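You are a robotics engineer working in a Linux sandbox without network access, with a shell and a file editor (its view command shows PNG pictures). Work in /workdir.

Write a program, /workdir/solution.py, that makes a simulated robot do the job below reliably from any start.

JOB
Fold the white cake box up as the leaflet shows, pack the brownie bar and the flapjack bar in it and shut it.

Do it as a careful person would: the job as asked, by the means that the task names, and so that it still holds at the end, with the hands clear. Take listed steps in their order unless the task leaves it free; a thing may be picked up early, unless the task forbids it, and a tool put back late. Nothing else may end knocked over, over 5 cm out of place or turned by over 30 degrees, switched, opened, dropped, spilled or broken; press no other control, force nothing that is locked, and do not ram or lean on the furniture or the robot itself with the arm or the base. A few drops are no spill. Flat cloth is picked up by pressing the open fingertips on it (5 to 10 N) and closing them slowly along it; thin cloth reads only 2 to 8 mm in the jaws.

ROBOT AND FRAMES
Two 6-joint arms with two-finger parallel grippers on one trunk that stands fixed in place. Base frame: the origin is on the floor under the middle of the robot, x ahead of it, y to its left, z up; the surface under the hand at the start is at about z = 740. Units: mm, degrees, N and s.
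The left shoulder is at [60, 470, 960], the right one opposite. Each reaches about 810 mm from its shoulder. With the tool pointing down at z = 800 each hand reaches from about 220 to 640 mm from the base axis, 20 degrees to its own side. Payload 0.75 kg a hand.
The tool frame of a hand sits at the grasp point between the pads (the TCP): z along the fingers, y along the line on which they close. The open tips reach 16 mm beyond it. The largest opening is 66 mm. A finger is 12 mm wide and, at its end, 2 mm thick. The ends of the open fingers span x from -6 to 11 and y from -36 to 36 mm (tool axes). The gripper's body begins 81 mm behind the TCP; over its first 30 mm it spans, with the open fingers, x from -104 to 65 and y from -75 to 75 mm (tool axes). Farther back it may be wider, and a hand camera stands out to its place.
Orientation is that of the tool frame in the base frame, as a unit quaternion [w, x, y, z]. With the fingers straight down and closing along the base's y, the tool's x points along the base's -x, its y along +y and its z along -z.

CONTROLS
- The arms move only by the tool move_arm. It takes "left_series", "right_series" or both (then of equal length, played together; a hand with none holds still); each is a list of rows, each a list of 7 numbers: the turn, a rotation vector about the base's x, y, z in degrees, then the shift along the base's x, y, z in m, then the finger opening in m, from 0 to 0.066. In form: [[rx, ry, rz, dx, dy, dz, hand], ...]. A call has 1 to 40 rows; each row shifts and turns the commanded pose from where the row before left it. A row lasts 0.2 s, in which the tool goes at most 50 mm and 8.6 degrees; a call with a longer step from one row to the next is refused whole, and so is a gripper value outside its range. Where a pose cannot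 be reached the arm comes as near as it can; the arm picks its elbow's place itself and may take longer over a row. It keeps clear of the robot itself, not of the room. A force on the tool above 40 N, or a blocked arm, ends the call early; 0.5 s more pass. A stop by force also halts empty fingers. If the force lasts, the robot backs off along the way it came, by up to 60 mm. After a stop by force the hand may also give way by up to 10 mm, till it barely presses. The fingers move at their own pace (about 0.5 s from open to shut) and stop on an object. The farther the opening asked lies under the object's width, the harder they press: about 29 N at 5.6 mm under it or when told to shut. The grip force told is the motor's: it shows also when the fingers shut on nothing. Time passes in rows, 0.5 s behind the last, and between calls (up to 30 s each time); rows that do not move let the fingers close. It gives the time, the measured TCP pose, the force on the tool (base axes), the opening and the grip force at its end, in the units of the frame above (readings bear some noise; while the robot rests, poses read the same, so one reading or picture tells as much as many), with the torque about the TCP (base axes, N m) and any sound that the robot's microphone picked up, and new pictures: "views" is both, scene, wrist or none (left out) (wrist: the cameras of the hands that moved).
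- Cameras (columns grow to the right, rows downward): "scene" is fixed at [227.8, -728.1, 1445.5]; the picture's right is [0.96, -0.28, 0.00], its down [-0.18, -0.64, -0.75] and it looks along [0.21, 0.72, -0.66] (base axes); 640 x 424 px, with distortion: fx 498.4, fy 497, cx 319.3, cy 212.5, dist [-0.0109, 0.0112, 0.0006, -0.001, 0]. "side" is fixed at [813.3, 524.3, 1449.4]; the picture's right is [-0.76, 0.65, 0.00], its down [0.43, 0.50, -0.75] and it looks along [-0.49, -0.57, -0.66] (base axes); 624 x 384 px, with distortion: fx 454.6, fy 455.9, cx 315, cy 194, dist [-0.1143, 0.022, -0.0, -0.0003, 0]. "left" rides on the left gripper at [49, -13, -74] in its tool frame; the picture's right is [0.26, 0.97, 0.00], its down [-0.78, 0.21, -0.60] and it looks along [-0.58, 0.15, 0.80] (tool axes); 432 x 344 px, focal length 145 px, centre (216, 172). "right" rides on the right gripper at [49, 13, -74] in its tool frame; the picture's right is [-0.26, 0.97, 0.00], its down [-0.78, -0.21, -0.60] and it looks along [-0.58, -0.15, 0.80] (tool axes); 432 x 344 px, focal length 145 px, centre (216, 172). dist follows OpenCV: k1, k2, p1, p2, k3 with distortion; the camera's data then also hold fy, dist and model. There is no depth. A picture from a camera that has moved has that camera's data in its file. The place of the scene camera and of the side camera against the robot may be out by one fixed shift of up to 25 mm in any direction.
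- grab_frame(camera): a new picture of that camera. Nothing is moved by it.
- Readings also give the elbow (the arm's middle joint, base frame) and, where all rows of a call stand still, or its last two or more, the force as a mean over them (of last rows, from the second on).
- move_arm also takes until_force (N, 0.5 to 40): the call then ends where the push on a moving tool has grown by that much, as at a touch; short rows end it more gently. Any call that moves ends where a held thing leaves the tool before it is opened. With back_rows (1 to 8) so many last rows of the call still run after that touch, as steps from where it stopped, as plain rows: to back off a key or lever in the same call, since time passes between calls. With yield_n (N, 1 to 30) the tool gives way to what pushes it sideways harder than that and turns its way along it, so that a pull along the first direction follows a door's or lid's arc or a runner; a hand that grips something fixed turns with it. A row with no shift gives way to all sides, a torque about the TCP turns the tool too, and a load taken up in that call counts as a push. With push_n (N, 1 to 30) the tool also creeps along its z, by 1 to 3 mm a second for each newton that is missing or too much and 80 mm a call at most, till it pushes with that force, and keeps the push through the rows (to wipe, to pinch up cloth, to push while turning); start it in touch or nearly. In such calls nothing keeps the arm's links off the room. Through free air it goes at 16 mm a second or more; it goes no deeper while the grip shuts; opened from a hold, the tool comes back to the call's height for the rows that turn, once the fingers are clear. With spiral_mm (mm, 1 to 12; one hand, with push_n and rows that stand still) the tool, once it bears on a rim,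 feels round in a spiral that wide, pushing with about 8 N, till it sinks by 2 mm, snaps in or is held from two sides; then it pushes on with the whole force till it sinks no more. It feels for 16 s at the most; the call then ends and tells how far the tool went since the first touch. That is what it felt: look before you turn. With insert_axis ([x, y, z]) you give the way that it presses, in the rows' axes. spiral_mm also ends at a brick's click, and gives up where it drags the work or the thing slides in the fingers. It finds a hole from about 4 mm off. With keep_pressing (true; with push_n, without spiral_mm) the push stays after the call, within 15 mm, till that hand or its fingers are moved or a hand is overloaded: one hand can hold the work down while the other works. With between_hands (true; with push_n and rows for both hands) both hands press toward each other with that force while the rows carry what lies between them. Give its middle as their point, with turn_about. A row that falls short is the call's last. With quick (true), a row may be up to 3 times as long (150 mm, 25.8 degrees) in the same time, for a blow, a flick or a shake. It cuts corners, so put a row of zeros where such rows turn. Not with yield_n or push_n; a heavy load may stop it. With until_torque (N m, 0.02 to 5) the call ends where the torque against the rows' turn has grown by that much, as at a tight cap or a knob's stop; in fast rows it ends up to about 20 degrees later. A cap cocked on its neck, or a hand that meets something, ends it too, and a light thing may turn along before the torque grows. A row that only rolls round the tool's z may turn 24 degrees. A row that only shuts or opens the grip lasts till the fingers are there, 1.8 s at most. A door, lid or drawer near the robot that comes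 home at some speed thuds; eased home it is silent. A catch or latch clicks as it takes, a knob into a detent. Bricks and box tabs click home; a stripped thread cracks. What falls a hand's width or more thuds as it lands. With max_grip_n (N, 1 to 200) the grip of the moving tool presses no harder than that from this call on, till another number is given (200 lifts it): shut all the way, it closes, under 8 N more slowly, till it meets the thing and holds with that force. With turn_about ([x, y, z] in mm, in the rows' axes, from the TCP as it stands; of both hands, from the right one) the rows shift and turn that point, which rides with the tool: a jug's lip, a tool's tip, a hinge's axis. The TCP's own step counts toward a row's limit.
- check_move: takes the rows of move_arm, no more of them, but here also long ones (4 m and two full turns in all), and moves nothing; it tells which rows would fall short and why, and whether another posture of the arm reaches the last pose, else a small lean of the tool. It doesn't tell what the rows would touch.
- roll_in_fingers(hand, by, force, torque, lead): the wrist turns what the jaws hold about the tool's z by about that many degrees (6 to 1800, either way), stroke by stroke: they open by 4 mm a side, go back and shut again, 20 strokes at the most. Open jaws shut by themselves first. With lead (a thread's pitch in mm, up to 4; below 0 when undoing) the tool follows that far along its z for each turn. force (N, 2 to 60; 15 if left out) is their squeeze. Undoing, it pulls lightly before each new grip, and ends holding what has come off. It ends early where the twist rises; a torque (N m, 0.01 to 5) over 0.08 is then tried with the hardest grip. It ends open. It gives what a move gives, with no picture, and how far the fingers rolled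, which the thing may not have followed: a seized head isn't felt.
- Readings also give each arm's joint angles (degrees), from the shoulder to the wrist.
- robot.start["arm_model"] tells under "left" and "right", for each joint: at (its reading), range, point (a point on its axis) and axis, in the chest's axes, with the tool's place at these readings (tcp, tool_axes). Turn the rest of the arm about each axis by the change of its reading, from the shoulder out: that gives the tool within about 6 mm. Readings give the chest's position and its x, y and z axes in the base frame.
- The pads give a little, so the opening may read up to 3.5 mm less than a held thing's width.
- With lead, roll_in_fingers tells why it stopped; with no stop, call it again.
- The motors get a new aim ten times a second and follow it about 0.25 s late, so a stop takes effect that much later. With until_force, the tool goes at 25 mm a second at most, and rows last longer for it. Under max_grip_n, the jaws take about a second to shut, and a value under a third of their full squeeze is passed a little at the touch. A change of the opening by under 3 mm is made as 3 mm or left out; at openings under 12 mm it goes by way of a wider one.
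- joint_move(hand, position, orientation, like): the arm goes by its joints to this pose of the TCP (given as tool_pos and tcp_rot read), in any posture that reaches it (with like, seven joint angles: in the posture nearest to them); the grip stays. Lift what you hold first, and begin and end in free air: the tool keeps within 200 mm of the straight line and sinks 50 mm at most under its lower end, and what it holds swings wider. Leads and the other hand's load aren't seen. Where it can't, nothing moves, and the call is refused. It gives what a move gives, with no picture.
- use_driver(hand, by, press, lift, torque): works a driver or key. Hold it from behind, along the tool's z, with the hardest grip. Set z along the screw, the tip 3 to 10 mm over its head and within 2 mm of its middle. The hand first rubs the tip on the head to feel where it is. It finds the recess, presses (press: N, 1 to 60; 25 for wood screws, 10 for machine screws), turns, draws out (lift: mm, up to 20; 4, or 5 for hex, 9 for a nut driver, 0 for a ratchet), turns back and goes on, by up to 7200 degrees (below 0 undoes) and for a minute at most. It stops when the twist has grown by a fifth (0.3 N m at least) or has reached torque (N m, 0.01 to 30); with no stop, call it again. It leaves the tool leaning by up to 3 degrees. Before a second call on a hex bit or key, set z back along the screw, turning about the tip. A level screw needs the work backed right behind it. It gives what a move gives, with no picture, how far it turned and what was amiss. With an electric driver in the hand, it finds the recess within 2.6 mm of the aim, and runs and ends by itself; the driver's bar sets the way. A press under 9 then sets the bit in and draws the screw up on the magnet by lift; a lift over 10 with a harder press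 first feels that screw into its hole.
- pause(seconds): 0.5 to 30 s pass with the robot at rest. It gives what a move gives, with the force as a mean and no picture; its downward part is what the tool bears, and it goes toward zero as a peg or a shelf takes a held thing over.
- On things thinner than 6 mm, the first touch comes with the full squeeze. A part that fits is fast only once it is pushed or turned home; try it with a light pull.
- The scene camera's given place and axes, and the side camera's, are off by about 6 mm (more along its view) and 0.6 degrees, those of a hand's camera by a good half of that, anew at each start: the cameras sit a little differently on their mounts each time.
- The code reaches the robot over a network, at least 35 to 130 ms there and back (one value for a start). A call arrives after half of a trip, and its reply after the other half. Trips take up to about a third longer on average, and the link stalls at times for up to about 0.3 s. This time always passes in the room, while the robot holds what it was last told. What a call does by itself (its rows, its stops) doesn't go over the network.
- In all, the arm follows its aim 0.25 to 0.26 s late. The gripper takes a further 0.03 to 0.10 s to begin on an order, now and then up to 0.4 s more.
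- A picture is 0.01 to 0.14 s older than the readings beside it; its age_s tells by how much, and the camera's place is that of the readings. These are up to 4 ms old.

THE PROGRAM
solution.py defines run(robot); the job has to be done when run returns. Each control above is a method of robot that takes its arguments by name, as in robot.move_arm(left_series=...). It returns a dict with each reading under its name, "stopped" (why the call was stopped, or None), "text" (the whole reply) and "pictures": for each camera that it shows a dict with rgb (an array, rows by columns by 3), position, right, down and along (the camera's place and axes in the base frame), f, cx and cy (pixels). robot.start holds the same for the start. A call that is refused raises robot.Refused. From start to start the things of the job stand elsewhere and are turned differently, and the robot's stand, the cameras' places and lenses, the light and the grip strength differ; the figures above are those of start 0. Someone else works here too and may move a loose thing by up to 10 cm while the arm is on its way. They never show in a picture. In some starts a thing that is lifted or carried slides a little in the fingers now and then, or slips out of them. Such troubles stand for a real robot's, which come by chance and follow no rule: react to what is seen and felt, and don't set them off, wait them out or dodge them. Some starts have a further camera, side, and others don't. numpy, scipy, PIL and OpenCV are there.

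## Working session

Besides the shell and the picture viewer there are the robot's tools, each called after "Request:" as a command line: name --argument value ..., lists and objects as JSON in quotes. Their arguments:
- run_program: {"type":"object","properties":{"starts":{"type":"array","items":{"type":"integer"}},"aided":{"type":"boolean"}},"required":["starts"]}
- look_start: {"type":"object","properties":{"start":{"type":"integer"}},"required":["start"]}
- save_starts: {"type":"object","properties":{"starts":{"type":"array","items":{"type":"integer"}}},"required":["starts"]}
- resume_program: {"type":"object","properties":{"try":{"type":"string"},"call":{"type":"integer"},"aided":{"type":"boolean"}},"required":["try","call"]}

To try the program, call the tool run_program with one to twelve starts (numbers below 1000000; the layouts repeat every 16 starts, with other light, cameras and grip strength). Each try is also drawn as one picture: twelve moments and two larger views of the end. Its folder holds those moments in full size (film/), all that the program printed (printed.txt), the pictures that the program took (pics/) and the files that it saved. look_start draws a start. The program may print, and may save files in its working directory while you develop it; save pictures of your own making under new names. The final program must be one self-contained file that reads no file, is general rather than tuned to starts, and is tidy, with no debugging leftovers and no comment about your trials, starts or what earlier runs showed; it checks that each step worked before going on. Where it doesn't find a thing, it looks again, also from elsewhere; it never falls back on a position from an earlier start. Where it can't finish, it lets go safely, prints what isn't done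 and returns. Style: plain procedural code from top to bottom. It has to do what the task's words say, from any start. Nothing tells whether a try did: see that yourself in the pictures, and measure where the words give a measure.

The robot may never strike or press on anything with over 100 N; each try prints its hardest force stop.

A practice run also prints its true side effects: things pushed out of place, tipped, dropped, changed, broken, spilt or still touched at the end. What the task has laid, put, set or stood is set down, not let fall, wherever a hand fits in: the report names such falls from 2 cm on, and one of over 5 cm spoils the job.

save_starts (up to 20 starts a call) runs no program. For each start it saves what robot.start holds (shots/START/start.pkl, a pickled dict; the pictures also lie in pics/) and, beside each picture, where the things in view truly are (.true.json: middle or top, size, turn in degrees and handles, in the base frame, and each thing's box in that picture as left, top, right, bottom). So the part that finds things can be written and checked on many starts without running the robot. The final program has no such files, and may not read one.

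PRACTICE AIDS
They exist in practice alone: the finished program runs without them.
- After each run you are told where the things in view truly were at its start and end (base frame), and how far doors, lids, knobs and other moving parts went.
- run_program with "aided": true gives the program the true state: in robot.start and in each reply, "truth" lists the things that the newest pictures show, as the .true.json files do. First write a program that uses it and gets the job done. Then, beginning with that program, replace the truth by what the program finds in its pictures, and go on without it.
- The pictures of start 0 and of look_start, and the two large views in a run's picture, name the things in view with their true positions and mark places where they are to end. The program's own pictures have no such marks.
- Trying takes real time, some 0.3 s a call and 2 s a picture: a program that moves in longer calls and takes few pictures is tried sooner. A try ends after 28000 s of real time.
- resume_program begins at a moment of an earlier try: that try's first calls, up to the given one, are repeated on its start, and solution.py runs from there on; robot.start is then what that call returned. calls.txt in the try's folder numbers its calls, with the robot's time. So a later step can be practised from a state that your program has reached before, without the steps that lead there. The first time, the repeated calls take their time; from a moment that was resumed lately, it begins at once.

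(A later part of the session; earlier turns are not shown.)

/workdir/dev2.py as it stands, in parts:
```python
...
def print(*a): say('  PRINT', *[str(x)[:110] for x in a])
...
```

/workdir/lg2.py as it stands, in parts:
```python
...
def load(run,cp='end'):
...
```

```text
truly, at the start (base frame, mm): white cake box middle [364.0, -102.0, 742.0], turned 156.0 degrees; brownie bar middle [355.0, 180.0, 749.0], turned 138.0 degrees; white cake box inside top [363.0, -104.0, 743.0], turned 156.0 degrees; flapjack bar middle [493.0, 163.0, 749.0], turned 89.0 degrees; white cake box inner wall middle [433.0, 56.0, 742.0], turned to 0.0 degrees (shut 90.0, open 0.0); white cake box right side middle [264.0, -59.0, 742.0], turned to 0.0 degrees (shut 90.0, open 0.0); white cake box wall top middle [421.0, 29.0, 742.0], turned to 0.0 degrees (shut 90.0, open 0.0); white cake box right front ear middle [309.0, 44.0, 742.0], turned to -0.0 degrees (shut 90.0, open 0.0); white cake box back wall middle [318.0, -206.0, 742.0], turned to -0.0 degrees (shut 90.0, open 0.0); white cake box front wall middle [409.0, 2.0, 742.0], turned to -0.0 degrees (shut 90.0, open 0.0); white cake box left side middle [463.0, -145.0, 742.0], turned to -0.0 degrees (shut 90.0, open 0.0); white cake box right back ear middle [220.0, -162.0, 742.0], turned to 0.0 degrees (shut 90.0, open 0.0); white cake box left back ear middle [418.0, -248.0, 742.0], turned to 0.0 degrees (shut 90.0, open 0.0); white cake box left front ear middle [508.0, -42.0, 742.0], turned to 0.0 degrees (shut 90.0, open 0.0); white cake box lid middle [275.0, -305.0, 741.0], turned to 0.0 degrees (shut 90.0, open 0.0); white cake box right lid wing middle [184.0, -269.0, 742.0], turned to 0.0 degrees (shut 90.0, open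 0.0)
truly, at the end (base frame, mm): white cake box middle [389.0, 108.0, 741.0], turned 180.0 degrees; brownie bar middle [391.0, 127.0, 752.0], turned 88.0 degrees; white cake box inside top [389.0, 106.0, 743.0], turned 180.0 degrees; flapjack bar middle [389.0, 63.0, 752.0], turned 90.0 degrees; white cake box wall top middle [390.0, 191.0, 795.0], turned to 89.4 degrees (shut 90.0, open 0.0); white cake box right front ear middle [338.0, 191.0, 768.0], turned to 89.6 degrees (shut 90.0, open 0.0); white cake box front wall middle [390.0, 195.0, 768.0], turned to 89.5 degrees (shut 90.0, open 0.0); white cake box inner wall middle [390.0, 187.0, 768.0], turned to 89.9 degrees (shut 90.0, open 0.0); white cake box lid flap middle [390.0, 183.0, 766.0], turned to 85.7 degrees (shut 90.0, open 0.0); white cake box left front ear middle [441.0, 191.0, 767.0], turned to 89.6 degrees (shut 90.0, open 0.0); white cake box lid middle [389.0, 101.0, 791.0], turned to 94.1 degrees (shut 90.0, open 0.0); white cake box right side middle [308.0, 108.0, 768.0], turned to 89.7 degrees (shut 90.0, open 0.0); white cake box right lid wing middle [314.0, 104.0, 771.0], turned to 95.1 degrees (shut 90.0, open 0.0); white cake box left lid wing middle [463.0, 103.0, 771.0], turned to 99.4 degrees (shut 90.0, open 0.0); white cake box left side middle [470.0, 107.0, 768.0], turned to 91.4 degrees (shut 90.0, open 0.0); white cake box right back ear middle [337.0, 26.0, 768.0], turned to 91.9 degrees (shut 90.0, open 0.0)
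truly, parts that move: white cake box inner wall turns from 90 (shut) to 0 (open) degrees: 0 at the start, 0 to 129.1 on the way, 89.9 at the end; white cake box right side turns from 90 (shut) to 0 (open) degrees: 0 at the start, 0 to 154.5 on the way, 89.7 at the end; white cake box wall top turns from 90 (shut) to 0 (open) degrees: 0 at the start, -0.1 to 94.2 on the way, 89.4 at the end; white cake box right front ear turns from 90 (shut) to 0 (open) degrees: -0 at the start, -57.7 to 154 on the way, 89.6 at the end; white cake box back wall turns from 90 (shut) to 0 (open) degrees: -0 at the start, -1.4 to 90.6 on the way, 88 at the end; white cake box front wall turns from 90 (shut) to 0 (open) degrees: -0 at the start, -0.4 to 90.6 on the way, 89.5 at the end; white cake box left side turns from 90 (shut) to 0 (open) degrees: -0 at the start, -0 to 158.5 on the way, 91.4 at the end; white cake box right back ear turns from 90 (shut) to 0 (open) degrees: 0 at the start, -57.7 to 157.2 on the way, 91.9 at the end
The box is folded, packed and shut.

start 1006: the program ran to its end; ended at 1175 s after 595 calls; force stops 0; side effects: none; picture: runs/149_start1006/film.png
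truly, at the start (base frame, mm): white cake box middle [395.0, -107.0, 741.0], turned 160.0 degrees; brownie bar middle [366.0, 159.0, 749.0], turned 84.0 degrees; white cake box inside top [395.0, -108.0, 743.0], turned 160.0 degrees; flapjack bar middle [521.0, 205.0, 749.0], turned -58.0 degrees; white cake box right side middle [294.0, -69.0, 741.0], turned to -0.0 degrees (shut 90.0, open 0.0); white cake box back wall middle [356.0, -213.0, 741.0], turned to -0.0 degrees (shut 90.0, open 0.0); white cake box right back ear middle [255.0, -175.0, 741.0], turned to 0.0 degrees (shut 90.0, open 0.0); white cake box front wall middle [435.0, 0.0, 741.0], turned to -0.0 degrees (shut 90.0, open 0.0); white cake box right front ear middle [333.0, 36.0, 741.0], turned to -0.0 degrees (shut 90.0, open 0.0); white cake box wall top middle [445.0, 28.0, 741.0], turned to -0.0 degrees (shut 90.0, open 0.0); white cake box left side middle [497.0, -144.0, 741.0], turned to -0.0 degrees (shut 90.0, open 0.0); white cake box inner wall middle [455.0, 55.0, 741.0], turned to -0.0 degrees (shut 90.0, open 0.0); white cake box left back ear middle [458.0, -250.0, 741.0], turned to 0.0 degrees (shut 90.0, open 0.0); white cake box left front ear middle [536.0, -39.0, 741.0], turned to -0.0 degrees (shut 90.0, open 0.0); white cake box lid middle [319.0, -314.0, 741.0], turned to 0.0 degrees (shut 90.0, open 0.0); white cake box right lid wing middle [226.0, -283.0, 741.0], turned to 0.0 degrees (shut 90.0, open 0.0)
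truly, at the end (base frame, mm): white cake box middle [391.0, 114.0, 741.0], turned 180.0 degrees; brownie bar middle [391.0, 133.0, 752.0], turned 89.0 degrees; white cake box inside top [391.0, 112.0, 743.0], turned 180.0 degrees; flapjack bar middle [389.0, 72.0, 752.0], turned -91.0 degrees; white cake box wall top middle [392.0, 197.0, 794.0], turned to 91.1 degrees (shut 90.0, open 0.0); white cake box right front ear middle [339.0, 198.0, 768.0], turned to 89.6 degrees (shut 90.0, open 0.0); white cake box front wall middle [392.0, 201.0, 768.0], turned to 89.5 degrees (shut 90.0, open 0.0); white cake box inner wall middle [392.0, 194.0, 768.0], turned to 88.6 degrees (shut 90.0, open 0.0); white cake box lid flap middle [392.0, 189.0, 770.0], turned to 86.4 degrees (shut 90.0, open 0.0); white cake box left front ear middle [444.0, 197.0, 768.0], turned to 89.6 degrees (shut 90.0, open 0.0); white cake box lid middle [391.0, 107.0, 793.0], turned to 92.9 degrees (shut 90.0, open 0.0); white cake box right lid wing middle [316.0, 110.0, 773.0], turned to 94.3 degrees (shut 90.0, open 0.0); white cake box right side middle [310.0, 114.0, 768.0], turned to 89.7 degrees (shut 90.0, open 0.0); white cake box left lid wing middle [467.0, 110.0, 773.0], turned to 94.7 degrees (shut 90.0, open 0.0); white cake box left side middle [473.0, 114.0, 768.0], turned to 89.7 degrees (shut 90.0, open 0.0); white cake box right back ear middle [339.0, 32.0, 768.0], turned to 91.7 degrees (shut 90.0, open 0.0)
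truly, parts that move: white cake box right side turns from 90 (shut) to 0 (open) degrees: -0 at the start, -0 to 152.4 on the way, 89.7 at the end; white cake box back wall turns from 90 (shut) to 0 (open) degrees: -0 at the start, -1.4 to 90.6 on the way, 87.9 at the end; white cake box right back ear turns from 90 (shut) to 0 (open) degrees: 0 at the start, -50.1 to 158.7 on the way, 91.7 at the end; white cake box front wall turns from 90 (shut) to 0 (open) degrees: -0 at the start, -0.1 to 90.6 on the way, 89.5 at the end; white cake box right front ear turns from 90 (shut) to 0 (open) degrees: -0 at the start, -50.2 to 152.1 on the way, 89.6 at the end; white cake box wall top turns from 90 (shut) to 0 (open) degrees: -0 at the start, -0.1 to 94.6 on the way, 91.1 at the end; white cake box left side turns from 90 (shut) to 0 (open) degrees: -0 at the start, -0 to 157 on the way, 89.7 at the end; white cake box inner wall turns from 90 (shut) to 0 (open) degrees: -0 at the start, -0 to 130.7 on the way, 88.6 at the end
The box is folded, packed and shut.

start 1007: the program ran to its end; ended at 1201 s after 587 calls; force stops 0; side effects: none; picture: runs/149_start1007/film.png
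truly, at the start (base frame, mm): white cake box middle [448.0, -91.0, 741.0], turned -178.0 degrees; brownie bar middle [321.0, 173.0, 749.0], turned -9.0 degrees; white cake box inside top [448.0, -93.0, 743.0], turned -178.0 degrees; flapjack bar middle [585.0, 151.0, 749.0], turned -30.0 degrees; white cake box right side middle [340.0, -95.0, 741.0], turned to -0.0 degrees (shut 90.0, open 0.0); white cake box right back ear middle [344.0, -208.0, 741.0], turned to 0.0 degrees (shut 90.0, open 0.0); white cake box inner wall middle [442.0, 81.0, 741.0], turned to -0.0 degrees (shut 90.0, open 0.0); white cake box wall top middle [443.0, 52.0, 741.0], turned to -0.0 degrees (shut 90.0, open 0.0); white cake box back wall middle [452.0, -205.0, 741.0], turned to -0.0 degrees (shut 90.0, open 0.0); white cake box right front ear middle [336.0, 17.0, 741.0], turned to -0.0 degrees (shut 90.0, open 0.0); white cake box front wall middle [444.0, 22.0, 741.0], turned to -0.0 degrees (shut 90.0, open 0.0); white cake box right lid wing middle [359.0, -319.0, 741.0], turned to 0.0 degrees (shut 90.0, open 0.0); white cake box lid middle [456.0, -313.0, 741.0], turned to 0.0 degrees (shut 90.0, open 0.0); white cake box left front ear middle [552.0, 25.0, 741.0], turned to -0.0 degrees (shut 90.0, open 0.0); white cake box left side middle [556.0, -88.0, 741.0], turned to -0.0 degrees (shut 90.0, open 0.0); white cake box left back ear middle [560.0, -200.0, 741.0], turned to 0.0 degrees (shut 90.0, open 0.0)
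truly, at the end (base frame, mm): white cake box middle [393.0, 104.0, 741.0], turned -180.0 degrees; brownie bar middle [397.0, 129.0, 752.0], turned 90.0 degrees; white cake box inside top [393.0, 102.0, 743.0], turned -180.0 degrees; flapjack bar middle [393.0, 64.0, 752.0], turned 90.0 degrees; white cake box wall top middle [393.0, 187.0, 794.0], turned to 92.8 degrees (shut 90.0, open 0.0); white cake box right front ear middle [340.0, 187.0, 768.0], turned to 89.6 degrees (shut 90.0, open 0.0); white cake box front wall middle [393.0, 191.0, 768.0], turned to 89.5 degrees (shut 90.0, open 0.0); white cake box lid flap middle [393.0, 179.0, 773.0], turned to 88.0 degrees (shut 90.0, open 0.0); white cake box inner wall middle [393.0, 184.0, 768.0], turned to 86.4 degrees (shut 90.0, open 0.0); white cake box left front ear middle [445.0, 188.0, 768.0], turned to 89.6 degrees (shut 90.0, open 0.0); white cake box lid middle [393.0, 97.0, 795.0], turned to 91.8 degrees (shut 90.0, open 0.0); white cake box right lid wing middle [317.0, 100.0, 774.0], turned to 93.3 degrees (shut 90.0, open 0.0); white cake box right side middle [312.0, 103.0, 768.0], turned to 89.8 degrees (shut 90.0, open 0.0); white cake box left lid wing middle [470.0, 101.0, 774.0], turned to 89.7 degrees (shut 90.0, open 0.0); white cake box left side middle [475.0, 104.0, 768.0], turned to 89.8 degrees (shut 90.0, open 0.0); white cake box right back ear middle [342.0, 22.0, 768.0], turned to 92.7 degrees (shut 90.0, open 0.0)
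truly, parts that move: white cake box right side turns from 90 (shut) to 0 (open) degrees: -0 at the start, -0 to 157.7 on the way, 89.8 at the end; white cake box right back ear turns from 90 (shut) to 0 (open) degrees: 0 at the start, -67.7 to 157.3 on the way, 92.7 at the end; white cake box inner wall turns from 90 (shut) to 0 (open) degrees: -0 at the start, -0 to 112.9 on the way, 86.4 at the end; white cake box wall top turns from 90 (shut) to 0 (open) degrees: -0 at the start, -0.1 to 95 on the way, 92.8 at the end; white cake box back wall turns from 90 (shut) to 0 (open) degrees: -0 at the start, -1.7 to 90.6 on the way, 87.9 at the end; white cake box right front ear turns from 90 (shut) to 0 (open) degrees: -0 at the start, -67.8 to 147.8 on the way, 89.6 at the end; white cake box front wall turns from 90 (shut) to 0 (open) degrees: -0 at the start, -0.1 to 90.5 on the way, 89.5 at the end; white cake box right lid wing turns from 90 (shut) to 0 (open) degrees: 0 at the start, 0 to 156.9 on the way, 93.3 at the end
Cut short: stopped in row 6 (left hand): the held thing left the tool; the commanded pose is now the measured one
The box is folded, packed and shut.

start 1008: the program ran to its end; ended at 1174 s after 604 calls; force stops 0; side effects: none; picture: runs/149_start1008/film.png
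truly, at the start (base frame, mm): white cake box middle [415.0, -59.0, 741.0], turned -161.0 degrees; brownie bar middle [340.0, 301.0, 749.0], turned -92.0 degrees; white cake box inside top [415.0, -60.0, 743.0], turned -161.0 degrees; flapjack bar middle [527.0, 154.0, 749.0], turned -102.0 degrees; white cake box right side middle [312.0, -94.0, 741.0], turned to -0.0 degrees (shut 90.0, open 0.0); white cake box right back ear middle [349.0, -200.0, 741.0], turned to 0.0 degrees (shut 90.0, open 0.0); white cake box back wall middle [452.0, -166.0, 741.0], turned to -0.0 degrees (shut 90.0, open 0.0); white cake box right front ear middle [276.0, 13.0, 741.0], turned to -0.0 degrees (shut 90.0, open 0.0); white cake box front wall middle [378.0, 49.0, 741.0], turned to -0.0 degrees (shut 90.0, open 0.0); white cake box wall top middle [368.0, 77.0, 741.0], turned to -0.0 degrees (shut 90.0, open 0.0); white cake box left side middle [517.0, -23.0, 741.0], turned to -0.0 degrees (shut 90.0, open 0.0); white cake box inner wall middle [358.0, 105.0, 741.0], turned to -0.0 degrees (shut 90.0, open 0.0); white cake box right lid wing middle [396.0, -303.0, 741.0], turned to 0.0 degrees (shut 90.0, open 0.0); white cake box left back ear middle [553.0, -130.0, 741.0], turned to 0.0 degrees (shut 90.0, open 0.0); white cake box lid middle [487.0, -268.0, 741.0], turned to 0.0 degrees (shut 90.0, open 0.0); white cake box left front ear middle [480.0, 83.0, 741.0], turned to -0.0 degrees (shut 90.0, open 0.0)
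truly, at the end (base frame, mm): white cake box middle [401.0, 106.0, 741.0], turned 179.0 degrees; brownie bar middle [399.0, 130.0, 752.0], turned -91.0 degrees; white cake box inside top [401.0, 104.0, 743.0], turned 179.0 degrees; flapjack bar middle [396.0, 65.0, 752.0], turned -92.0 degrees; white cake box wall top middle [402.0, 189.0, 794.0], turned to 91.5 degrees (shut 90.0, open 0.0); white cake box right front ear middle [350.0, 190.0, 768.0], turned to 89.6 degrees (shut 90.0, open 0.0); white cake box front wall middle [402.0, 193.0, 768.0], turned to 89.5 degrees (shut 90.0, open 0.0); white cake box inner wall middle [402.0, 186.0, 768.0], turned to 88.5 degrees (shut 90.0, open 0.0); white cake box lid flap middle [402.0, 181.0, 772.0], turned to 86.6 degrees (shut 90.0, open 0.0); white cake box left front ear middle [455.0, 188.0, 768.0], turned to 89.6 degrees (shut 90.0, open 0.0); white cake box lid middle [400.0, 99.0, 794.0], turned to 92.4 degrees (shut 90.0, open 0.0); white cake box right lid wing middle [326.0, 104.0, 774.0], turned to 95.6 degrees (shut 90.0, open 0.0); white cake box right side middle [319.0, 107.0, 768.0], turned to 89.7 degrees (shut 90.0, open 0.0); white cake box left lid wing middle [476.0, 101.0, 774.0], turned to 94.6 degrees (shut 90.0, open 0.0); white cake box left side middle [482.0, 104.0, 768.0], turned to 89.7 degrees (shut 90.0, open 0.0); white cake box right back ear middle [347.0, 23.0, 768.0], turned to 89.5 degrees (shut 90.0, open 0.0)
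truly, parts that move: white cake box right side turns from 90 (shut) to 0 (open) degrees: -0 at the start, -0 to 151.2 on the way, 89.7 at the end; white cake box right back ear turns from 90 (shut) to 0 (open) degrees: 0 at the start, -45.7 to 156.6 on the way, 89.5 at the end; white cake box back wall turns from 90 (shut) to 0 (open) degrees: -0 at the start, -0.8 to 90.6 on the way, 87.6 at the end; white cake box right front ear turns from 90 (shut) to 0 (open) degrees: -0 at the start, -45.7 to 149.1 on the way, 89.6 at the end; white cake box front wall turns from 90 (shut) to 0 (open) degrees: -0 at the start, -0.1 to 90.5 on the way, 89.5 at the end; white cake box wall top turns from 90 (shut) to 0 (open) degrees: -0 at the start, -0.1 to 94.5 on the way, 91.5 at the end; white cake box left side turns from 90 (shut) to 0 (open) degrees: -0 at the start, -0 to 154.3 on the way, 89.7 at the end; white cake box inner wall turns from 90 (shut) to 0 (open) degrees: -0 at the start, -0 to 108.2 on the way, 88.5 at the end
The box is folded, packed and shut.

start 1009: the program ran to its end; ended at 1179 s after 595 calls; force stops 0; side effects: none; picture: runs/149_start1009/film.png
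truly, at the start (base frame, mm): white cake box middle [371.0, -75.0, 741.0], turned -154.0 degrees; brownie bar middle [486.0, 333.0, 749.0], turned 47.0 degrees; white cake box inside top [372.0, -77.0, 743.0], turned -154.0 degrees; flapjack bar middle [413.0, 185.0, 749.0], turned 79.0 degrees; white cake box right side middle [274.0, -122.0, 741.0], turned to -0.0 degrees (shut 90.0, open 0.0); white cake box right front ear middle [225.0, -21.0, 741.0], turned to -0.0 degrees (shut 90.0, open 0.0); white cake box front wall middle [322.0, 27.0, 741.0], turned to -0.0 degrees (shut 90.0, open 0.0); white cake box wall top middle [309.0, 53.0, 741.0], turned to -0.0 degrees (shut 90.0, open 0.0); white cake box left front ear middle [419.0, 73.0, 741.0], turned to -0.0 degrees (shut 90.0, open 0.0); white cake box inner wall middle [296.0, 80.0, 741.0], turned to -0.0 degrees (shut 90.0, open 0.0); white cake box right back ear middle [323.0, -224.0, 741.0], turned to 0.0 degrees (shut 90.0, open 0.0); white cake box back wall middle [420.0, -177.0, 741.0], turned to -0.0 degrees (shut 90.0, open 0.0); white cake box left side middle [468.0, -28.0, 741.0], turned to -0.0 degrees (shut 90.0, open 0.0); white cake box left back ear middle [517.0, -130.0, 741.0], turned to 0.0 degrees (shut 90.0, open 0.0); white cake box right lid wing middle [381.0, -320.0, 741.0], turned to 0.0 degrees (shut 90.0, open 0.0); white cake box lid middle [467.0, -275.0, 741.0], turned to 0.0 degrees (shut 90.0, open 0.0)
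truly, at the end (base frame, mm): white cake box middle [391.0, 110.0, 741.0], turned -180.0 degrees; brownie bar middle [390.0, 129.0, 752.0], turned 90.0 degrees; white cake box inside top [391.0, 108.0, 743.0], turned -180.0 degrees; flapjack bar middle [393.0, 66.0, 752.0], turned 91.0 degrees; white cake box wall top middle [391.0, 193.0, 794.0], turned to 92.2 degrees (shut 90.0, open 0.0); white cake box right front ear middle [339.0, 193.0, 768.0], turned to 89.6 degrees (shut 90.0, open 0.0); white cake box front wall middle [391.0, 196.0, 768.0], turned to 89.5 degrees (shut 90.0, open 0.0); white cake box inner wall middle [391.0, 189.0, 768.0], turned to 87.1 degrees (shut 90.0, open 0.0); white cake box lid flap middle [391.0, 185.0, 772.0], turned to 87.2 degrees (shut 90.0, open 0.0); white cake box left front ear middle [443.0, 193.0, 768.0], turned to 89.6 degrees (shut 90.0, open 0.0); white cake box lid middle [391.0, 103.0, 794.0], turned to 92.4 degrees (shut 90.0, open 0.0); white cake box right lid wing middle [316.0, 106.0, 774.0], turned to 93.2 degrees (shut 90.0, open 0.0); white cake box right side middle [310.0, 109.0, 768.0], turned to 90.1 degrees (shut 90.0, open 0.0); white cake box left lid wing middle [466.0, 106.0, 774.0], turned to 95.7 degrees (shut 90.0, open 0.0); white cake box left side middle [473.0, 110.0, 768.0], turned to 89.8 degrees (shut 90.0, open 0.0); white cake box right back ear middle [339.0, 27.0, 768.0], turned to 90.7 degrees (shut 90.0, open 0.0)
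truly, parts that move: white cake box right side turns from 90 (shut) to 0 (open) degrees: -0 at the start, -0 to 158.5 on the way, 90.1 at the end; white cake box right front ear turns from 90 (shut) to 0 (open) degrees: -0 at the start, -70 to 147.7 on the way, 89.6 at the end; white cake box front wall turns from 90 (shut) to 0 (open) degrees: -0 at the start, -0.1 to 90.5 on the way, 89.5 at the end; white cake box wall top turns from 90 (shut) to 0 (open) degrees: -0 at the start, -0.1 to 94.8 on the way, 92.2 at the end; white cake box left front ear turns from 90 (shut) to 0 (open) degrees: -0 at the start, -65.4 to 152.3 on the way, 89.6 at the end; white cake box inner wall turns from 90 (shut) to 0 (open) degrees: -0 at the start, -0 to 110.1 on the way, 87.1 at the end; white cake box right back ear turns from 90 (shut) to 0 (open) degrees: 0 at the start, -70.6 to 158.6 on the way, 90.7 at the end; white cake box back wall turns from 90 (shut) to 0 (open) degrees: -0 at the start, -1.3 to 90.6 on the way, 87.7 at the end
Cut short: stopped in row 7 (left hand): the held thing left the tool; the commanded pose is now the measured one
The box is folded, packed and shut.

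start 1010: the program ran to its end; ended at 1170 s after 590 calls; force stops 0; side effects: none; picture: runs/149_start1010/film.png
truly, at the start (base frame, mm): white cake box middle [419.0, -128.0, 741.0], turned -157.0 degrees; brownie bar middle [305.0, 115.0, 749.0], turned -108.0 degrees; white cake box inside top [419.0, -130.0, 743.0], turned -157.0 degrees; flapjack bar middle [523.0, 226.0, 749.0], turned -178.0 degrees; white cake box inner wall middle [351.0, 30.0, 741.0], turned to -0.0 degrees (shut 90.0, open 0.0); white cake box wall top middle [362.0, 3.0, 741.0], turned to -0.0 degrees (shut 90.0, open 0.0); white cake box front wall middle [374.0, -24.0, 741.0], turned to -0.0 degrees (shut 90.0, open 0.0); white cake box right side middle [319.0, -171.0, 741.0], turned to -0.0 degrees (shut 90.0, open 0.0); white cake box right front ear middle [275.0, -67.0, 741.0], turned to -0.0 degrees (shut 90.0, open 0.0); white cake box left front ear middle [474.0, 18.0, 741.0], turned to -0.0 degrees (shut 90.0, open 0.0); white cake box right back ear middle [363.0, -274.0, 741.0], turned to 0.0 degrees (shut 90.0, open 0.0); white cake box back wall middle [463.0, -233.0, 741.0], turned to -0.0 degrees (shut 90.0, open 0.0); white cake box left side middle [518.0, -86.0, 741.0], turned to -0.0 degrees (shut 90.0, open 0.0); white cake box left back ear middle [562.0, -189.0, 741.0], turned to 0.0 degrees (shut 90.0, open 0.0); white cake box right lid wing middle [417.0, -373.0, 741.0], turned to 0.0 degrees (shut 90.0, open 0.0); white cake box lid middle [506.0, -332.0, 741.0], turned to 0.0 degrees (shut 90.0, open 0.0)
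truly, at the end (base frame, mm): white cake box middle [393.0, 117.0, 741.0], turned 180.0 degrees; brownie bar middle [393.0, 137.0, 752.0], turned -91.0 degrees; white cake box inside top [393.0, 115.0, 743.0], turned 180.0 degrees; flapjack bar middle [394.0, 76.0, 752.0], turned -90.0 degrees; white cake box wall top middle [394.0, 200.0, 794.0], turned to 91.3 degrees (shut 90.0, open 0.0); white cake box front wall middle [394.0, 204.0, 768.0], turned to 89.5 degrees (shut 90.0, open 0.0); white cake box lid flap middle [394.0, 192.0, 774.0], turned to 88.1 degrees (shut 90.0, open 0.0); white cake box inner wall middle [394.0, 196.0, 768.0], turned to 88.0 degrees (shut 90.0, open 0.0); white cake box left front ear middle [446.0, 200.0, 768.0], turned to 89.6 degrees (shut 90.0, open 0.0); white cake box lid middle [393.0, 110.0, 795.0], turned to 91.6 degrees (shut 90.0, open 0.0); white cake box right lid wing middle [317.0, 114.0, 775.0], turned to 92.8 degrees (shut 90.0, open 0.0); white cake box right side middle [312.0, 117.0, 768.0], turned to 91.3 degrees (shut 90.0, open 0.0); white cake box left lid wing middle [471.0, 113.0, 775.0], turned to 88.6 degrees (shut 90.0, open 0.0); white cake box left side middle [475.0, 116.0, 768.0], turned to 89.8 degrees (shut 90.0, open 0.0); white cake box right back ear middle [341.0, 35.0, 767.0], turned to 91.4 degrees (shut 90.0, open 0.0); white cake box back wall middle [393.0, 29.0, 768.0], turned to 87.8 degrees (shut 90.0, open 0.0)
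truly, parts that move: white cake box inner wall turns from 90 (shut) to 0 (open) degrees: -0 at the start, -0 to 113.1 on the way, 88 at the end; white cake box wall top turns from 90 (shut) to 0 (open) degrees: -0 at the start, -0 to 95.1 on the way, 91.3 at the end; white cake box front wall turns from 90 (shut) to 0 (open) degrees: -0 at the start, -0.1 to 90.5 on the way, 89.5 at the end; white cake box right side turns from 90 (shut) to 0 (open) degrees: -0 at the start, -0 to 158.9 on the way, 91.3 at the end; white cake box right front ear turns from 90 (shut) to 0 (open) degrees: -0 at the start, -70 to 148.5 on the way, 89.6 at the end; white cake box left front ear turns from 90 (shut) to 0 (open) degrees: -0 at the start, -66.8 to 148.5 on the way, 89.6 at the end; white cake box right back ear turns from 90 (shut) to 0 (open) degrees: 0 at the start, -71.9 to 155 on the way, 91.4 at the end; white cake box back wall turns from 90 (shut) to 0 (open) degrees: -0 at the start, -1.5 to 90.6 on the way, 87.8 at the end
The box is folded, packed and shut.

start 1011: the program ran to its end; ended at 1189 s after 613 calls; force stops 1, the hardest at 40 N; side effects: none; picture: runs/149_start1011/film.png
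truly, at the start (base frame, mm): white cake box middle [361.0, -89.0, 741.0], turned -163.0 degrees; brownie bar middle [331.0, 212.0, 749.0], turned 78.0 degrees; white cake box inside top [361.0, -91.0, 743.0], turned -163.0 degrees; flapjack bar middle [466.0, 150.0, 749.0], turned 61.0 degrees; white cake box right side middle [257.0, -120.0, 741.0], turned to -0.0 degrees (shut 90.0, open 0.0); white cake box back wall middle [393.0, -197.0, 741.0], turned to -0.0 degrees (shut 90.0, open 0.0); white cake box right back ear middle [290.0, -228.0, 741.0], turned to 0.0 degrees (shut 90.0, open 0.0); white cake box front wall middle [328.0, 20.0, 741.0], turned to -0.0 degrees (shut 90.0, open 0.0); white cake box left side middle [464.0, -58.0, 741.0], turned to -0.0 degrees (shut 90.0, open 0.0); white cake box right front ear middle [225.0, -12.0, 741.0], turned to -0.0 degrees (shut 90.0, open 0.0); white cake box left back ear middle [497.0, -166.0, 741.0], turned to 0.0 degrees (shut 90.0, open 0.0); white cake box wall top middle [320.0, 48.0, 741.0], turned to -0.0 degrees (shut 90.0, open 0.0); white cake box inner wall middle [311.0, 76.0, 741.0], turned to -0.0 degrees (shut 90.0, open 0.0); white cake box lid middle [424.0, -301.0, 741.0], turned to 0.0 degrees (shut 90.0, open 0.0); white cake box left front ear middle [432.0, 50.0, 741.0], turned to -0.0 degrees (shut 90.0, open 0.0); white cake box right lid wing middle [332.0, -332.0, 741.0], turned to 0.0 degrees (shut 90.0, open 0.0)
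truly, at the end (base frame, mm): white cake box middle [399.0, 109.0, 741.0], turned 177.0 degrees; brownie bar middle [399.0, 133.0, 752.0], turned 88.0 degrees; white cake box inside top [399.0, 107.0, 743.0], turned 177.0 degrees; flapjack bar middle [398.0, 68.0, 752.0], turned 87.0 degrees; white cake box wall top middle [403.0, 192.0, 795.0], turned to 89.3 degrees (shut 90.0, open 0.0); white cake box right front ear middle [350.0, 194.0, 768.0], turned to 89.6 degrees (shut 90.0, open 0.0); white cake box front wall middle [403.0, 195.0, 768.0], turned to 89.5 degrees (shut 90.0, open 0.0); white cake box lid flap middle [402.0, 184.0, 773.0], turned to 87.8 degrees (shut 90.0, open 0.0); white cake box inner wall middle [402.0, 188.0, 768.0], turned to 89.9 degrees (shut 90.0, open 0.0); white cake box left front ear middle [455.0, 190.0, 768.0], turned to 89.6 degrees (shut 90.0, open 0.0); white cake box lid middle [399.0, 102.0, 795.0], turned to 91.9 degrees (shut 90.0, open 0.0); white cake box right lid wing middle [323.0, 109.0, 774.0], turned to 94.3 degrees (shut 90.0, open 0.0); white cake box right side middle [317.0, 112.0, 768.0], turned to 89.7 degrees (shut 90.0, open 0.0); white cake box left lid wing middle [475.0, 102.0, 774.0], turned to 92.8 degrees (shut 90.0, open 0.0); white cake box left side middle [480.0, 105.0, 768.0], turned to 89.7 degrees (shut 90.0, open 0.0); white cake box right back ear middle [343.0, 29.0, 768.0], turned to 92.2 degrees (shut 90.0, open 0.0)
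truly, parts that move: white cake box right side turns from 90 (shut) to 0 (open) degrees: -0 at the start, -0 to 154.5 on the way, 89.7 at the end; white cake box back wall turns from 90 (shut) to 0 (open) degrees: -0 at the start, -1.5 to 90.6 on the way, 87.9 at the end; white cake box right back ear turns from 90 (shut) to 0 (open) degrees: 0 at the start, -57.6 to 157.3 on the way, 92.2 at the end; white cake box front wall turns from 90 (shut) to 0 (open) degrees: -0 at the start, -0.1 to 90.6 on the way, 89.5 at the end; white cake box left side turns from 90 (shut) to 0 (open) degrees: -0 at the start, -0 to 148.5 on the way, 89.7 at the end; white cake box right front ear turns from 90 (shut) to 0 (open) degrees: -0 at the start, -57.6 to 150.4 on the way, 89.6 at the end; white cake box left back ear turns from 90 (shut) to 0 (open) degrees: 0 at the start, -34.6 to 157.1 on the way, 92.1 at the end; white cake box wall top turns from 90 (shut) to 0 (open) degrees: -0 at the start, -0 to 94.6 on the way, 89.3 at the end
Cut short: stopped in row 3 (right hand): the force on the tool passed its limit at 40 N (the readings are from after the stop); the commanded pose is now the measured one
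The box is folded, packed and shut.
```

```bash
cd /workdir && cp solution.py final_149.py && cp -r src src_149 && ls runs/149_start1000 runs/149_start1000/film && ls runs/149_start1000/pics | tail -30 && head -3 runs/149_start1007/calls.txt | cut -c1-200; for s in 1001 1007 1009 1011; do echo == $s; grep -n -i -e stop -e left.the runs/149_start$s/calls.txt | cut -c1-220; done
```

```text
runs/149_start1000:
calls.txt
film
film.png
pics
printed.txt
solution.py

runs/149_start1000/film:
00_0s.png
01_109s.png
02_202s.png
03_383s.png
04_494s.png
05_659s.png
06_793s.png
07_897s.png
08_949s.png
09_1012s.png
10_1077s.png
11_1151s.png
546_scene.json
546_scene.png
547_left.json
547_left.png
548_right.json
548_right.png
549_left.json
549_left.png
552_left.json
552_left.png
563_left.json
563_left.png
565_scene.json
565_scene.png
566_left.json
566_left.png
567_right.json
567_right.png
569_scene.json
569_scene.png
570_left.json
570_left.png
571_right.json
571_right.png
599_scene.json
599_scene.png
600_left.json
600_left.png
601_right.json
601_right.png
1 3.8 s move_arm
2 6.0 s move_arm
3 13.3 s move_arm
== 1001
== 1007
== 1009
== 1011
```

View /workdir/runs/149_start1000/film.png

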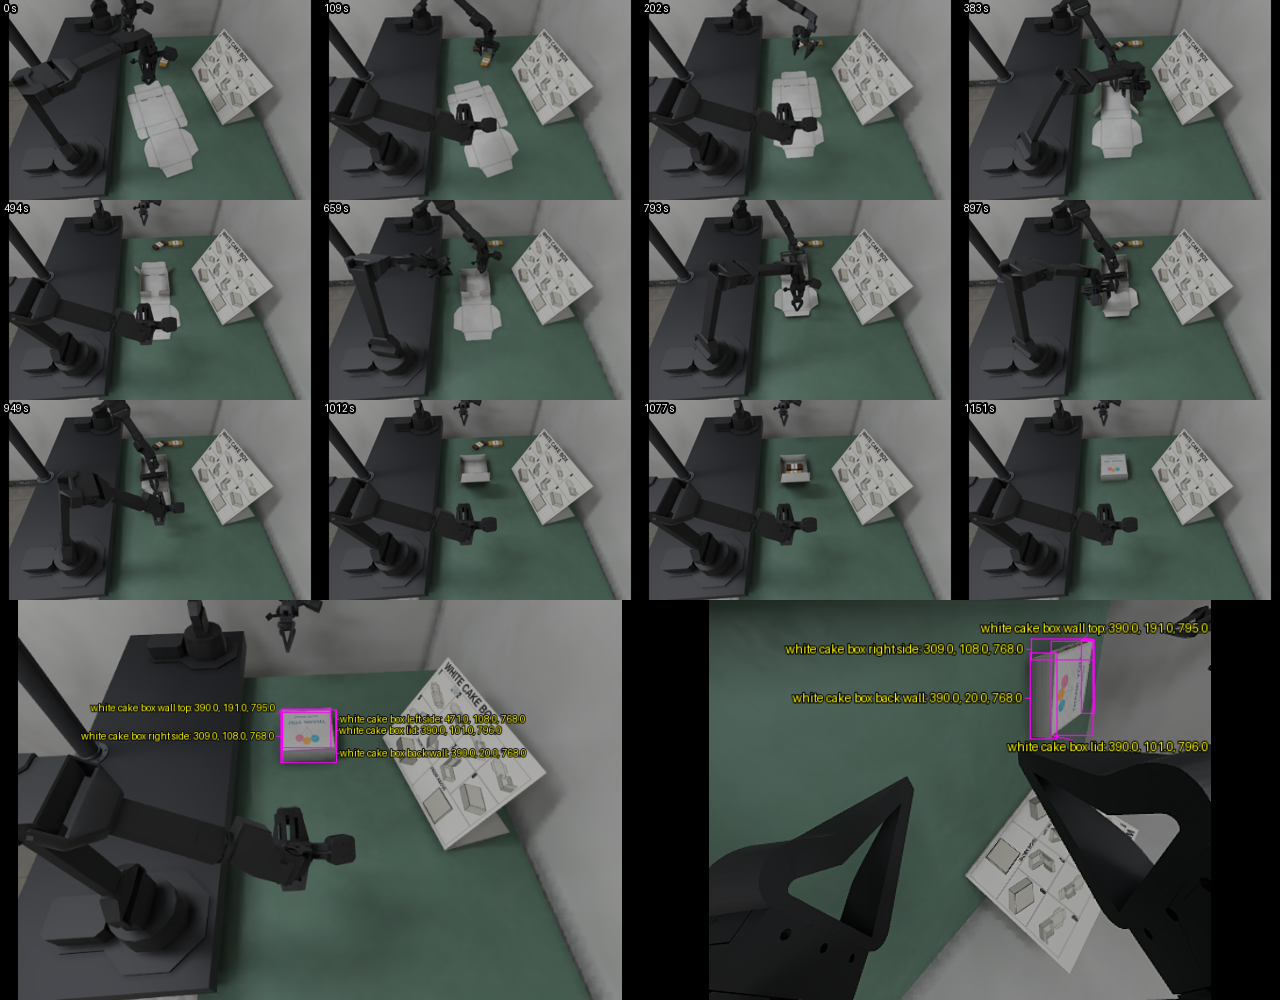

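```bash
cd /workdir && cat > endview.py <<'E'
import sys, glob, os, re, json, numpy as np, cv2
tiles=[]
for d in sorted(glob.glob(f'runs/{sys.argv[1]}_*')):
    pics=sorted(glob.glob(d+'/pics/*.png'), key=lambda p:int(os.path.basename(p).split('_')[0]))
    num=lambda p:int(os.path.basename(p).split('_')[0])
    have={(num(p), p.split('_')[-1][:-4]):p for p in pics}
    lone=[p for p in pics if p.endswith('_left.png') and not any((num(p)+k,c) in have for k in (-1,0,1) for c in ('scene','right'))]
    a=cv2.imread(lone[-1]); a=cv2.resize(a[20:260,80:360],(280,240))
    last=[p for p in pics if p.endswith('_scene.png')][-1]; j=json.load(open(last[:-4]+'.json')) if os.path.exists(last[:-4]+'.json') else None
    b=cv2.imread(last); v=np.array([395,108,770.])-j['position']; u=np.array([v@j['right'],v@j['down']])/(v@j['along'])*j['f']+[j['cx'],j['cy']]
    b=cv2.resize(cv2.getRectSubPix(b,(110,110),tuple(map(float,u))),(240,240),interpolation=cv2.INTER_CUBIC)
    t=np.hstack([a,b]); t=np.clip(t*(230/np.percentile(t,99)),0,255).astype(np.uint8); cv2.putText(t,d.split('start')[1],(4,18),0,0.6,(0,255,255),2); tiles.append(t)
while len(tiles)%3: tiles.append(tiles[0]*0)
cv2.imwrite('v/end.png',np.vstack([np.hstack(tiles[i:i+3]) for i in range(0,len(tiles),3)]))
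E
python3 endview.py 149; cat runs/149_start1007/printed.txt | cut -c1-150; sed -n '100,104p' runs/149_start1007/calls.txt
```

```text
Cut short: stopped in row 6 (left hand): the held thing left the tool; the commanded pose is now the measured one
The box is folded, packed and shut.
100 263.7 s move_arm
101 270.3 s move_arm
102 273.7 s move_arm
103 277.1 s move_arm
104 279.5 s move_arm
```

View /workdir/v/end.png

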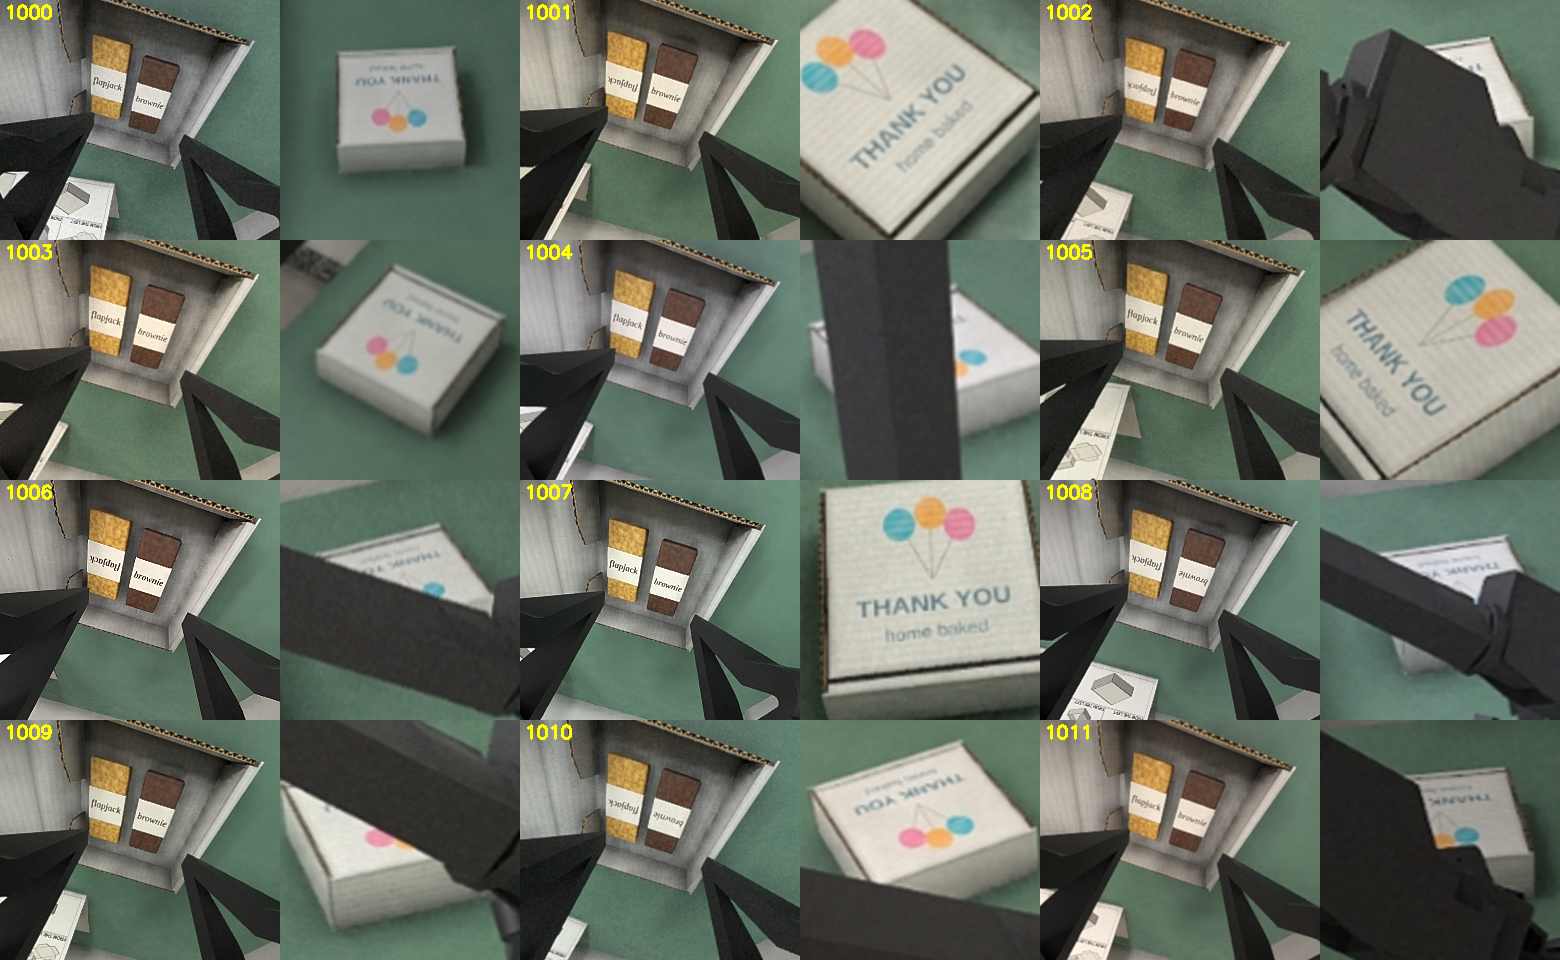

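```bash
cd /workdir && cat > seq.py <<'E'
import sys, glob, os
for s in sys.argv[2:]:
    d=f'runs/{sys.argv[1]}_start{s}'
    calls=[l.split() for l in open(d+'/calls.txt')]
    pics={}
    for p in glob.glob(d+'/pics/*.png'):
        n,c=os.path.basename(p)[:-4].split('_'); pics.setdefault(int(n),[]).append(c[0] if c!='side' else '')
    print('==',s,len(calls), set(c[3] for c in calls), ' '.join(calls[5]))
    out=[];last=0
    for n in sorted(pics):
        out.append((f' {n}:' if n-last>1 else '')+''.join(sorted(pics[n]))+','); last=n
    print(''.join(out).replace('s,l,r,','LOOK,').replace('lrs,','ALL,'))
E
python3 seq.py 149 1006 1007 1009
```

```text
== 1006 595 {'pause', 'move_arm', 'grab_frame'} 6 31.4 s move_arm
ALL,ALL,l,l, 5:l, 7:l,l, 10:l,r, 13:r, 15:r, 17:r,r, 20:r,ALL,l,l, 27:l, 43:ALL,l, 48:l,l, 53:l, 64:ALL,l, 67:LOOK, 73:LOOK, 82:LOOK,ALL,l, 88:LOOK, 93:LOOK, 102:LOOK,ALL,l,l,l, 110:l,l,l, 114:l,l,l, 118:l,r,r,r, 123:r,r,r, 127:r,r,r,r, 132:ALL, 136:LOOK, 153:LOOK, 166:LOOK, 170:LOOK, 188:LOOK,LOOK, 202:LOOK, 208:LOOK, 217:LOOK, 225:r, 228:LOOK, 236:r, 240:ALL,l, 245:LOOK, 257:LOOK, 261:LOOK, 271:LOOK, 279:l, 281:LOOK, 289:l, 291:LOOK, 306:LOOK, 326:LOOK, 335:LOOK, 378:LOOK,ALL, 385:LOOK, 396:LOOK, 401:LOOK, 414:LOOK, 429:LOOK, 447:LOOK, 470:LOOK, 479:LOOK, 489:LOOK, 499:LOOK,LOOK, 512:LOOK,LOOK, 525:LOOK, 531:LOOK, 537:LOOK, 553:LOOK,ALL,LOOK,l, 563:l, 571:l,ALL,LOOK,l, 579:l, 587:l, 589:LOOK, 593:LOOK, 627:LOOK,
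== 1007 587 {'pause', 'move_arm', 'grab_frame'} 6 31.3 s move_arm
ALL,ALL,l,l, 5:l, 7:l,l, 10:l,r, 13:r, 15:r, 17:r,r, 20:r,ALL,l, 26:l, 36:ALL,l, 41:l, 59:LOOK,ALL,l, 70:ALL,l, 75:l, 84:ALL,l,l, 88:LOOK, 93:LOOK, 102:LOOK,ALL,l,l,l,l, 111:l,l,l, 115:l,l,l, 119:r,r,r,r,r, 125:r,r,r,r, 130:r,ALL,l,l, 137:LOOK, 151:LOOK, 162:LOOK, 166:LOOK, 183:LOOK,LOOK, 197:LOOK, 203:LOOK, 212:LOOK, 220:r, 223:LOOK, 231:r, 234:ALL,l,l, 240:LOOK, 252:LOOK, 256:LOOK, 266:LOOK, 274:l, 276:LOOK, 284:l, 286:LOOK, 297:LOOK, 307:LOOK, 316:LOOK, 359:LOOK,ALL,l,l, 368:LOOK, 378:LOOK, 383:LOOK, 393:LOOK, 398:LOOK, 410:LOOK, 422:LOOK, 434:LOOK, 457:LOOK, 466:LOOK, 476:LOOK, 486:LOOK,LOOK, 499:LOOK,LOOK, 512:LOOK, 518:LOOK, 524:LOOK, 541:LOOK,ALL,LOOK,l, 551:l, 560:l,ALL,LOOK,l, 568:l, 577:l, 579:LOOK, 583:LOOK, 615:LOOK,
== 1009 595 {'pause', 'move_arm', 'grab_frame'} 6 31.6 s move_arm
ALL,ALL,l,l, 5:l, 7:l,l, 10:l,r, 13:r, 15:r, 17:r,r, 20:r,ALL,l, 26:l, 38:ALL,l, 42:LOOK, 48:LOOK, 57:LOOK,ALL,l, 63:LOOK, 69:LOOK, 78:LOOK,ALL,l,l,l, 86:l,l, 89:l,l,l, 93:l,l, 96:r,r,r, 100:r,r,r, 104:r,r,r, 108:r,ALL,l, 115:LOOK, 126:LOOK, 131:LOOK, 145:LOOK, 160:LOOK, 164:LOOK, 182:LOOK,LOOK, 196:LOOK, 202:LOOK, 211:LOOK, 219:r, 222:LOOK, 230:r, 234:ALL,l, 239:LOOK, 252:LOOK, 256:LOOK, 266:LOOK, 274:l, 276:LOOK, 284:l, 286:LOOK, 299:LOOK, 309:LOOK, 318:LOOK, 364:LOOK,ALL,l, 372:LOOK, 386:LOOK, 391:LOOK, 405:LOOK, 417:LOOK, 428:LOOK, 452:LOOK, 461:LOOK, 471:LOOK, 481:LOOK,LOOK, 494:LOOK,LOOK, 507:LOOK, 513:LOOK, 518:LOOK, 534:LOOK,ALL,LOOK,l, 544:l, 556:LOOK,ALL,LOOK,l, 566:l, 575:l,ALL,LOOK,l, 583:l, 592:l, 594:LOOK, 598:LOOK, 628:LOOK,
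```

```bash
cd /workdir && cat mont.py; d=runs/149_start1009/pics; e=runs/149_start1007/pics; ls $d | grep -E '^(53[0-9]|54[0-9]|55[0-9]|56[0-9])_.*png' | tr '\n' ' '; echo; ls $e | grep -E '^0(3[6-9]|[4-7][0-9])_.*png' | tr '\n' ' '; sed -n '505,540p' runs/149_start1009/calls.txt | tr '\n' ';'; echo; sed -n '36,66p' runs/149_start1007/calls.txt | tr '\n' ';'
```

```text
import sys,cv2,numpy as np
# mont.py out cols scale files...
out,cols,sc=sys.argv[1],int(sys.argv[2]),float(sys.argv[3])
ims=[]
for f in sys.argv[4:]:
    crop=None
    if '@' in f: f,c=f.split('@'); crop=list(map(int,c.split(',')))
    im=cv2.imread(f)
    if crop: im=im[crop[1]:crop[3],crop[0]:crop[2]]
    im=(255*(im/255.)**0.7).astype('u1')
    im=cv2.resize(im,None,fx=sc,fy=sc,interpolation=cv2.INTER_CUBIC if sc>1 else cv2.INTER_AREA)
    cv2.putText(im,f.split('/')[-1][:-4],(3,12),0,0.42,(0,255,255),1); ims.append(im)
h=max(i.shape[0] for i in ims); w=max(i.shape[1] for i in ims)
M=np.zeros((h*((len(ims)+cols-1)//cols),w*cols,3),'u1')
for k,i in enumerate(ims): M[k//cols*h:k//cols*h+i.shape[0],k%cols*w:k%cols*w+i.shape[1]]=i
cv2.imwrite(out,M)
534_scene.png 535_left.png 536_right.png 537_left.png 537_right.png 537_scene.png 538_scene.png 539_left.png 540_right.png 541_left.png 544_left.png 556_scene.png 557_left.png 558_right.png 559_left.png 559_right.png 559_scene.png 560_scene.png 561_left.png 562_right.png 563_left.png 566_left.png 
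036_left.png 036_right.png 036_scene.png 037_left.png 041_left.png 059_scene.png 060_left.png 061_right.png 062_left.png 062_right.png 062_scene.png 063_left.png 070_left.png 070_right.png 070_scene.png 071_left.png 075_left.png 505 1013.9 s grab_frame;506 1013.9 s grab_frame;507 1016.7 s move_arm;508 1018.0 s move_arm;509 1020.8 s move_arm;510 1021.8 s move_arm;511 1022.8 s move_arm;512 1023.8 s move_arm;513 1025.2 s move_arm;514 1027.6 s move_arm;515 1029.7 s move_arm;516 1031.1 s move_arm;517 1032.1 s move_arm;518 1033.5 s move_arm;519 1034.5 s move_arm;520 1036.9 s move_arm;521 1039.7 s move_arm;522 1039.8 s grab_frame;523 1039.9 s grab_frame;524 1040.0 s grab_frame;525 1041.9 s move_arm;526 1042.0 s grab_frame;527 1042.2 s grab_frame;528 1042.2 s grab_frame;529 1045.0 s move_arm;530 1046.3 s move_arm;531 1049.1 s move_arm;532 1050.1 s move_arm;533 1051.1 s move_arm;534 1052.5 s move_arm;535 1054.9 s move_arm;536 1059.1 s move_arm;537 1060.1 s move_arm;538 1063.1 s move_arm;539 1064.3 s move_arm;540 1066.5 s move_arm;
36 113.3 s move_arm;37 115.6 s move_arm;38 118.1 s move_arm;39 119.5 s move_arm;40 120.4 s move_arm;41 121.8 s move_arm;42 122.8 s move_arm;43 125.1 s move_arm;44 129.5 s move_arm;45 129.7 s grab_frame;46 129.8 s grab_frame;47 129.8 s grab_frame;48 131.9 s move_arm;49 134.8 s move_arm;50 141.6 s move_arm;51 144.6 s move_arm;52 145.6 s move_arm;53 152.4 s move_arm;54 155.6 s move_arm;55 158.4 s move_arm;56 160.4 s move_arm;57 165.0 s move_arm;58 166.0 s move_arm;59 167.0 s move_arm;60 168.3 s move_arm;61 170.7 s move_arm;62 175.3 s move_arm;63 176.5 s move_arm;64 177.6 s move_arm;65 179.9 s move_arm;66 183.7 s move_arm;
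```

```bash
cd /workdir && d=runs/149_start1009/pics; e=runs/149_start1007/pics; python3 mont.py v/a.png 4 0.85 $d/541_left.png $d/544_left.png $d/563_left.png $d/566_left.png $e/037_left.png $e/041_left.png $e/063_left.png $e/071_left.png
```

```text
(no output)
```

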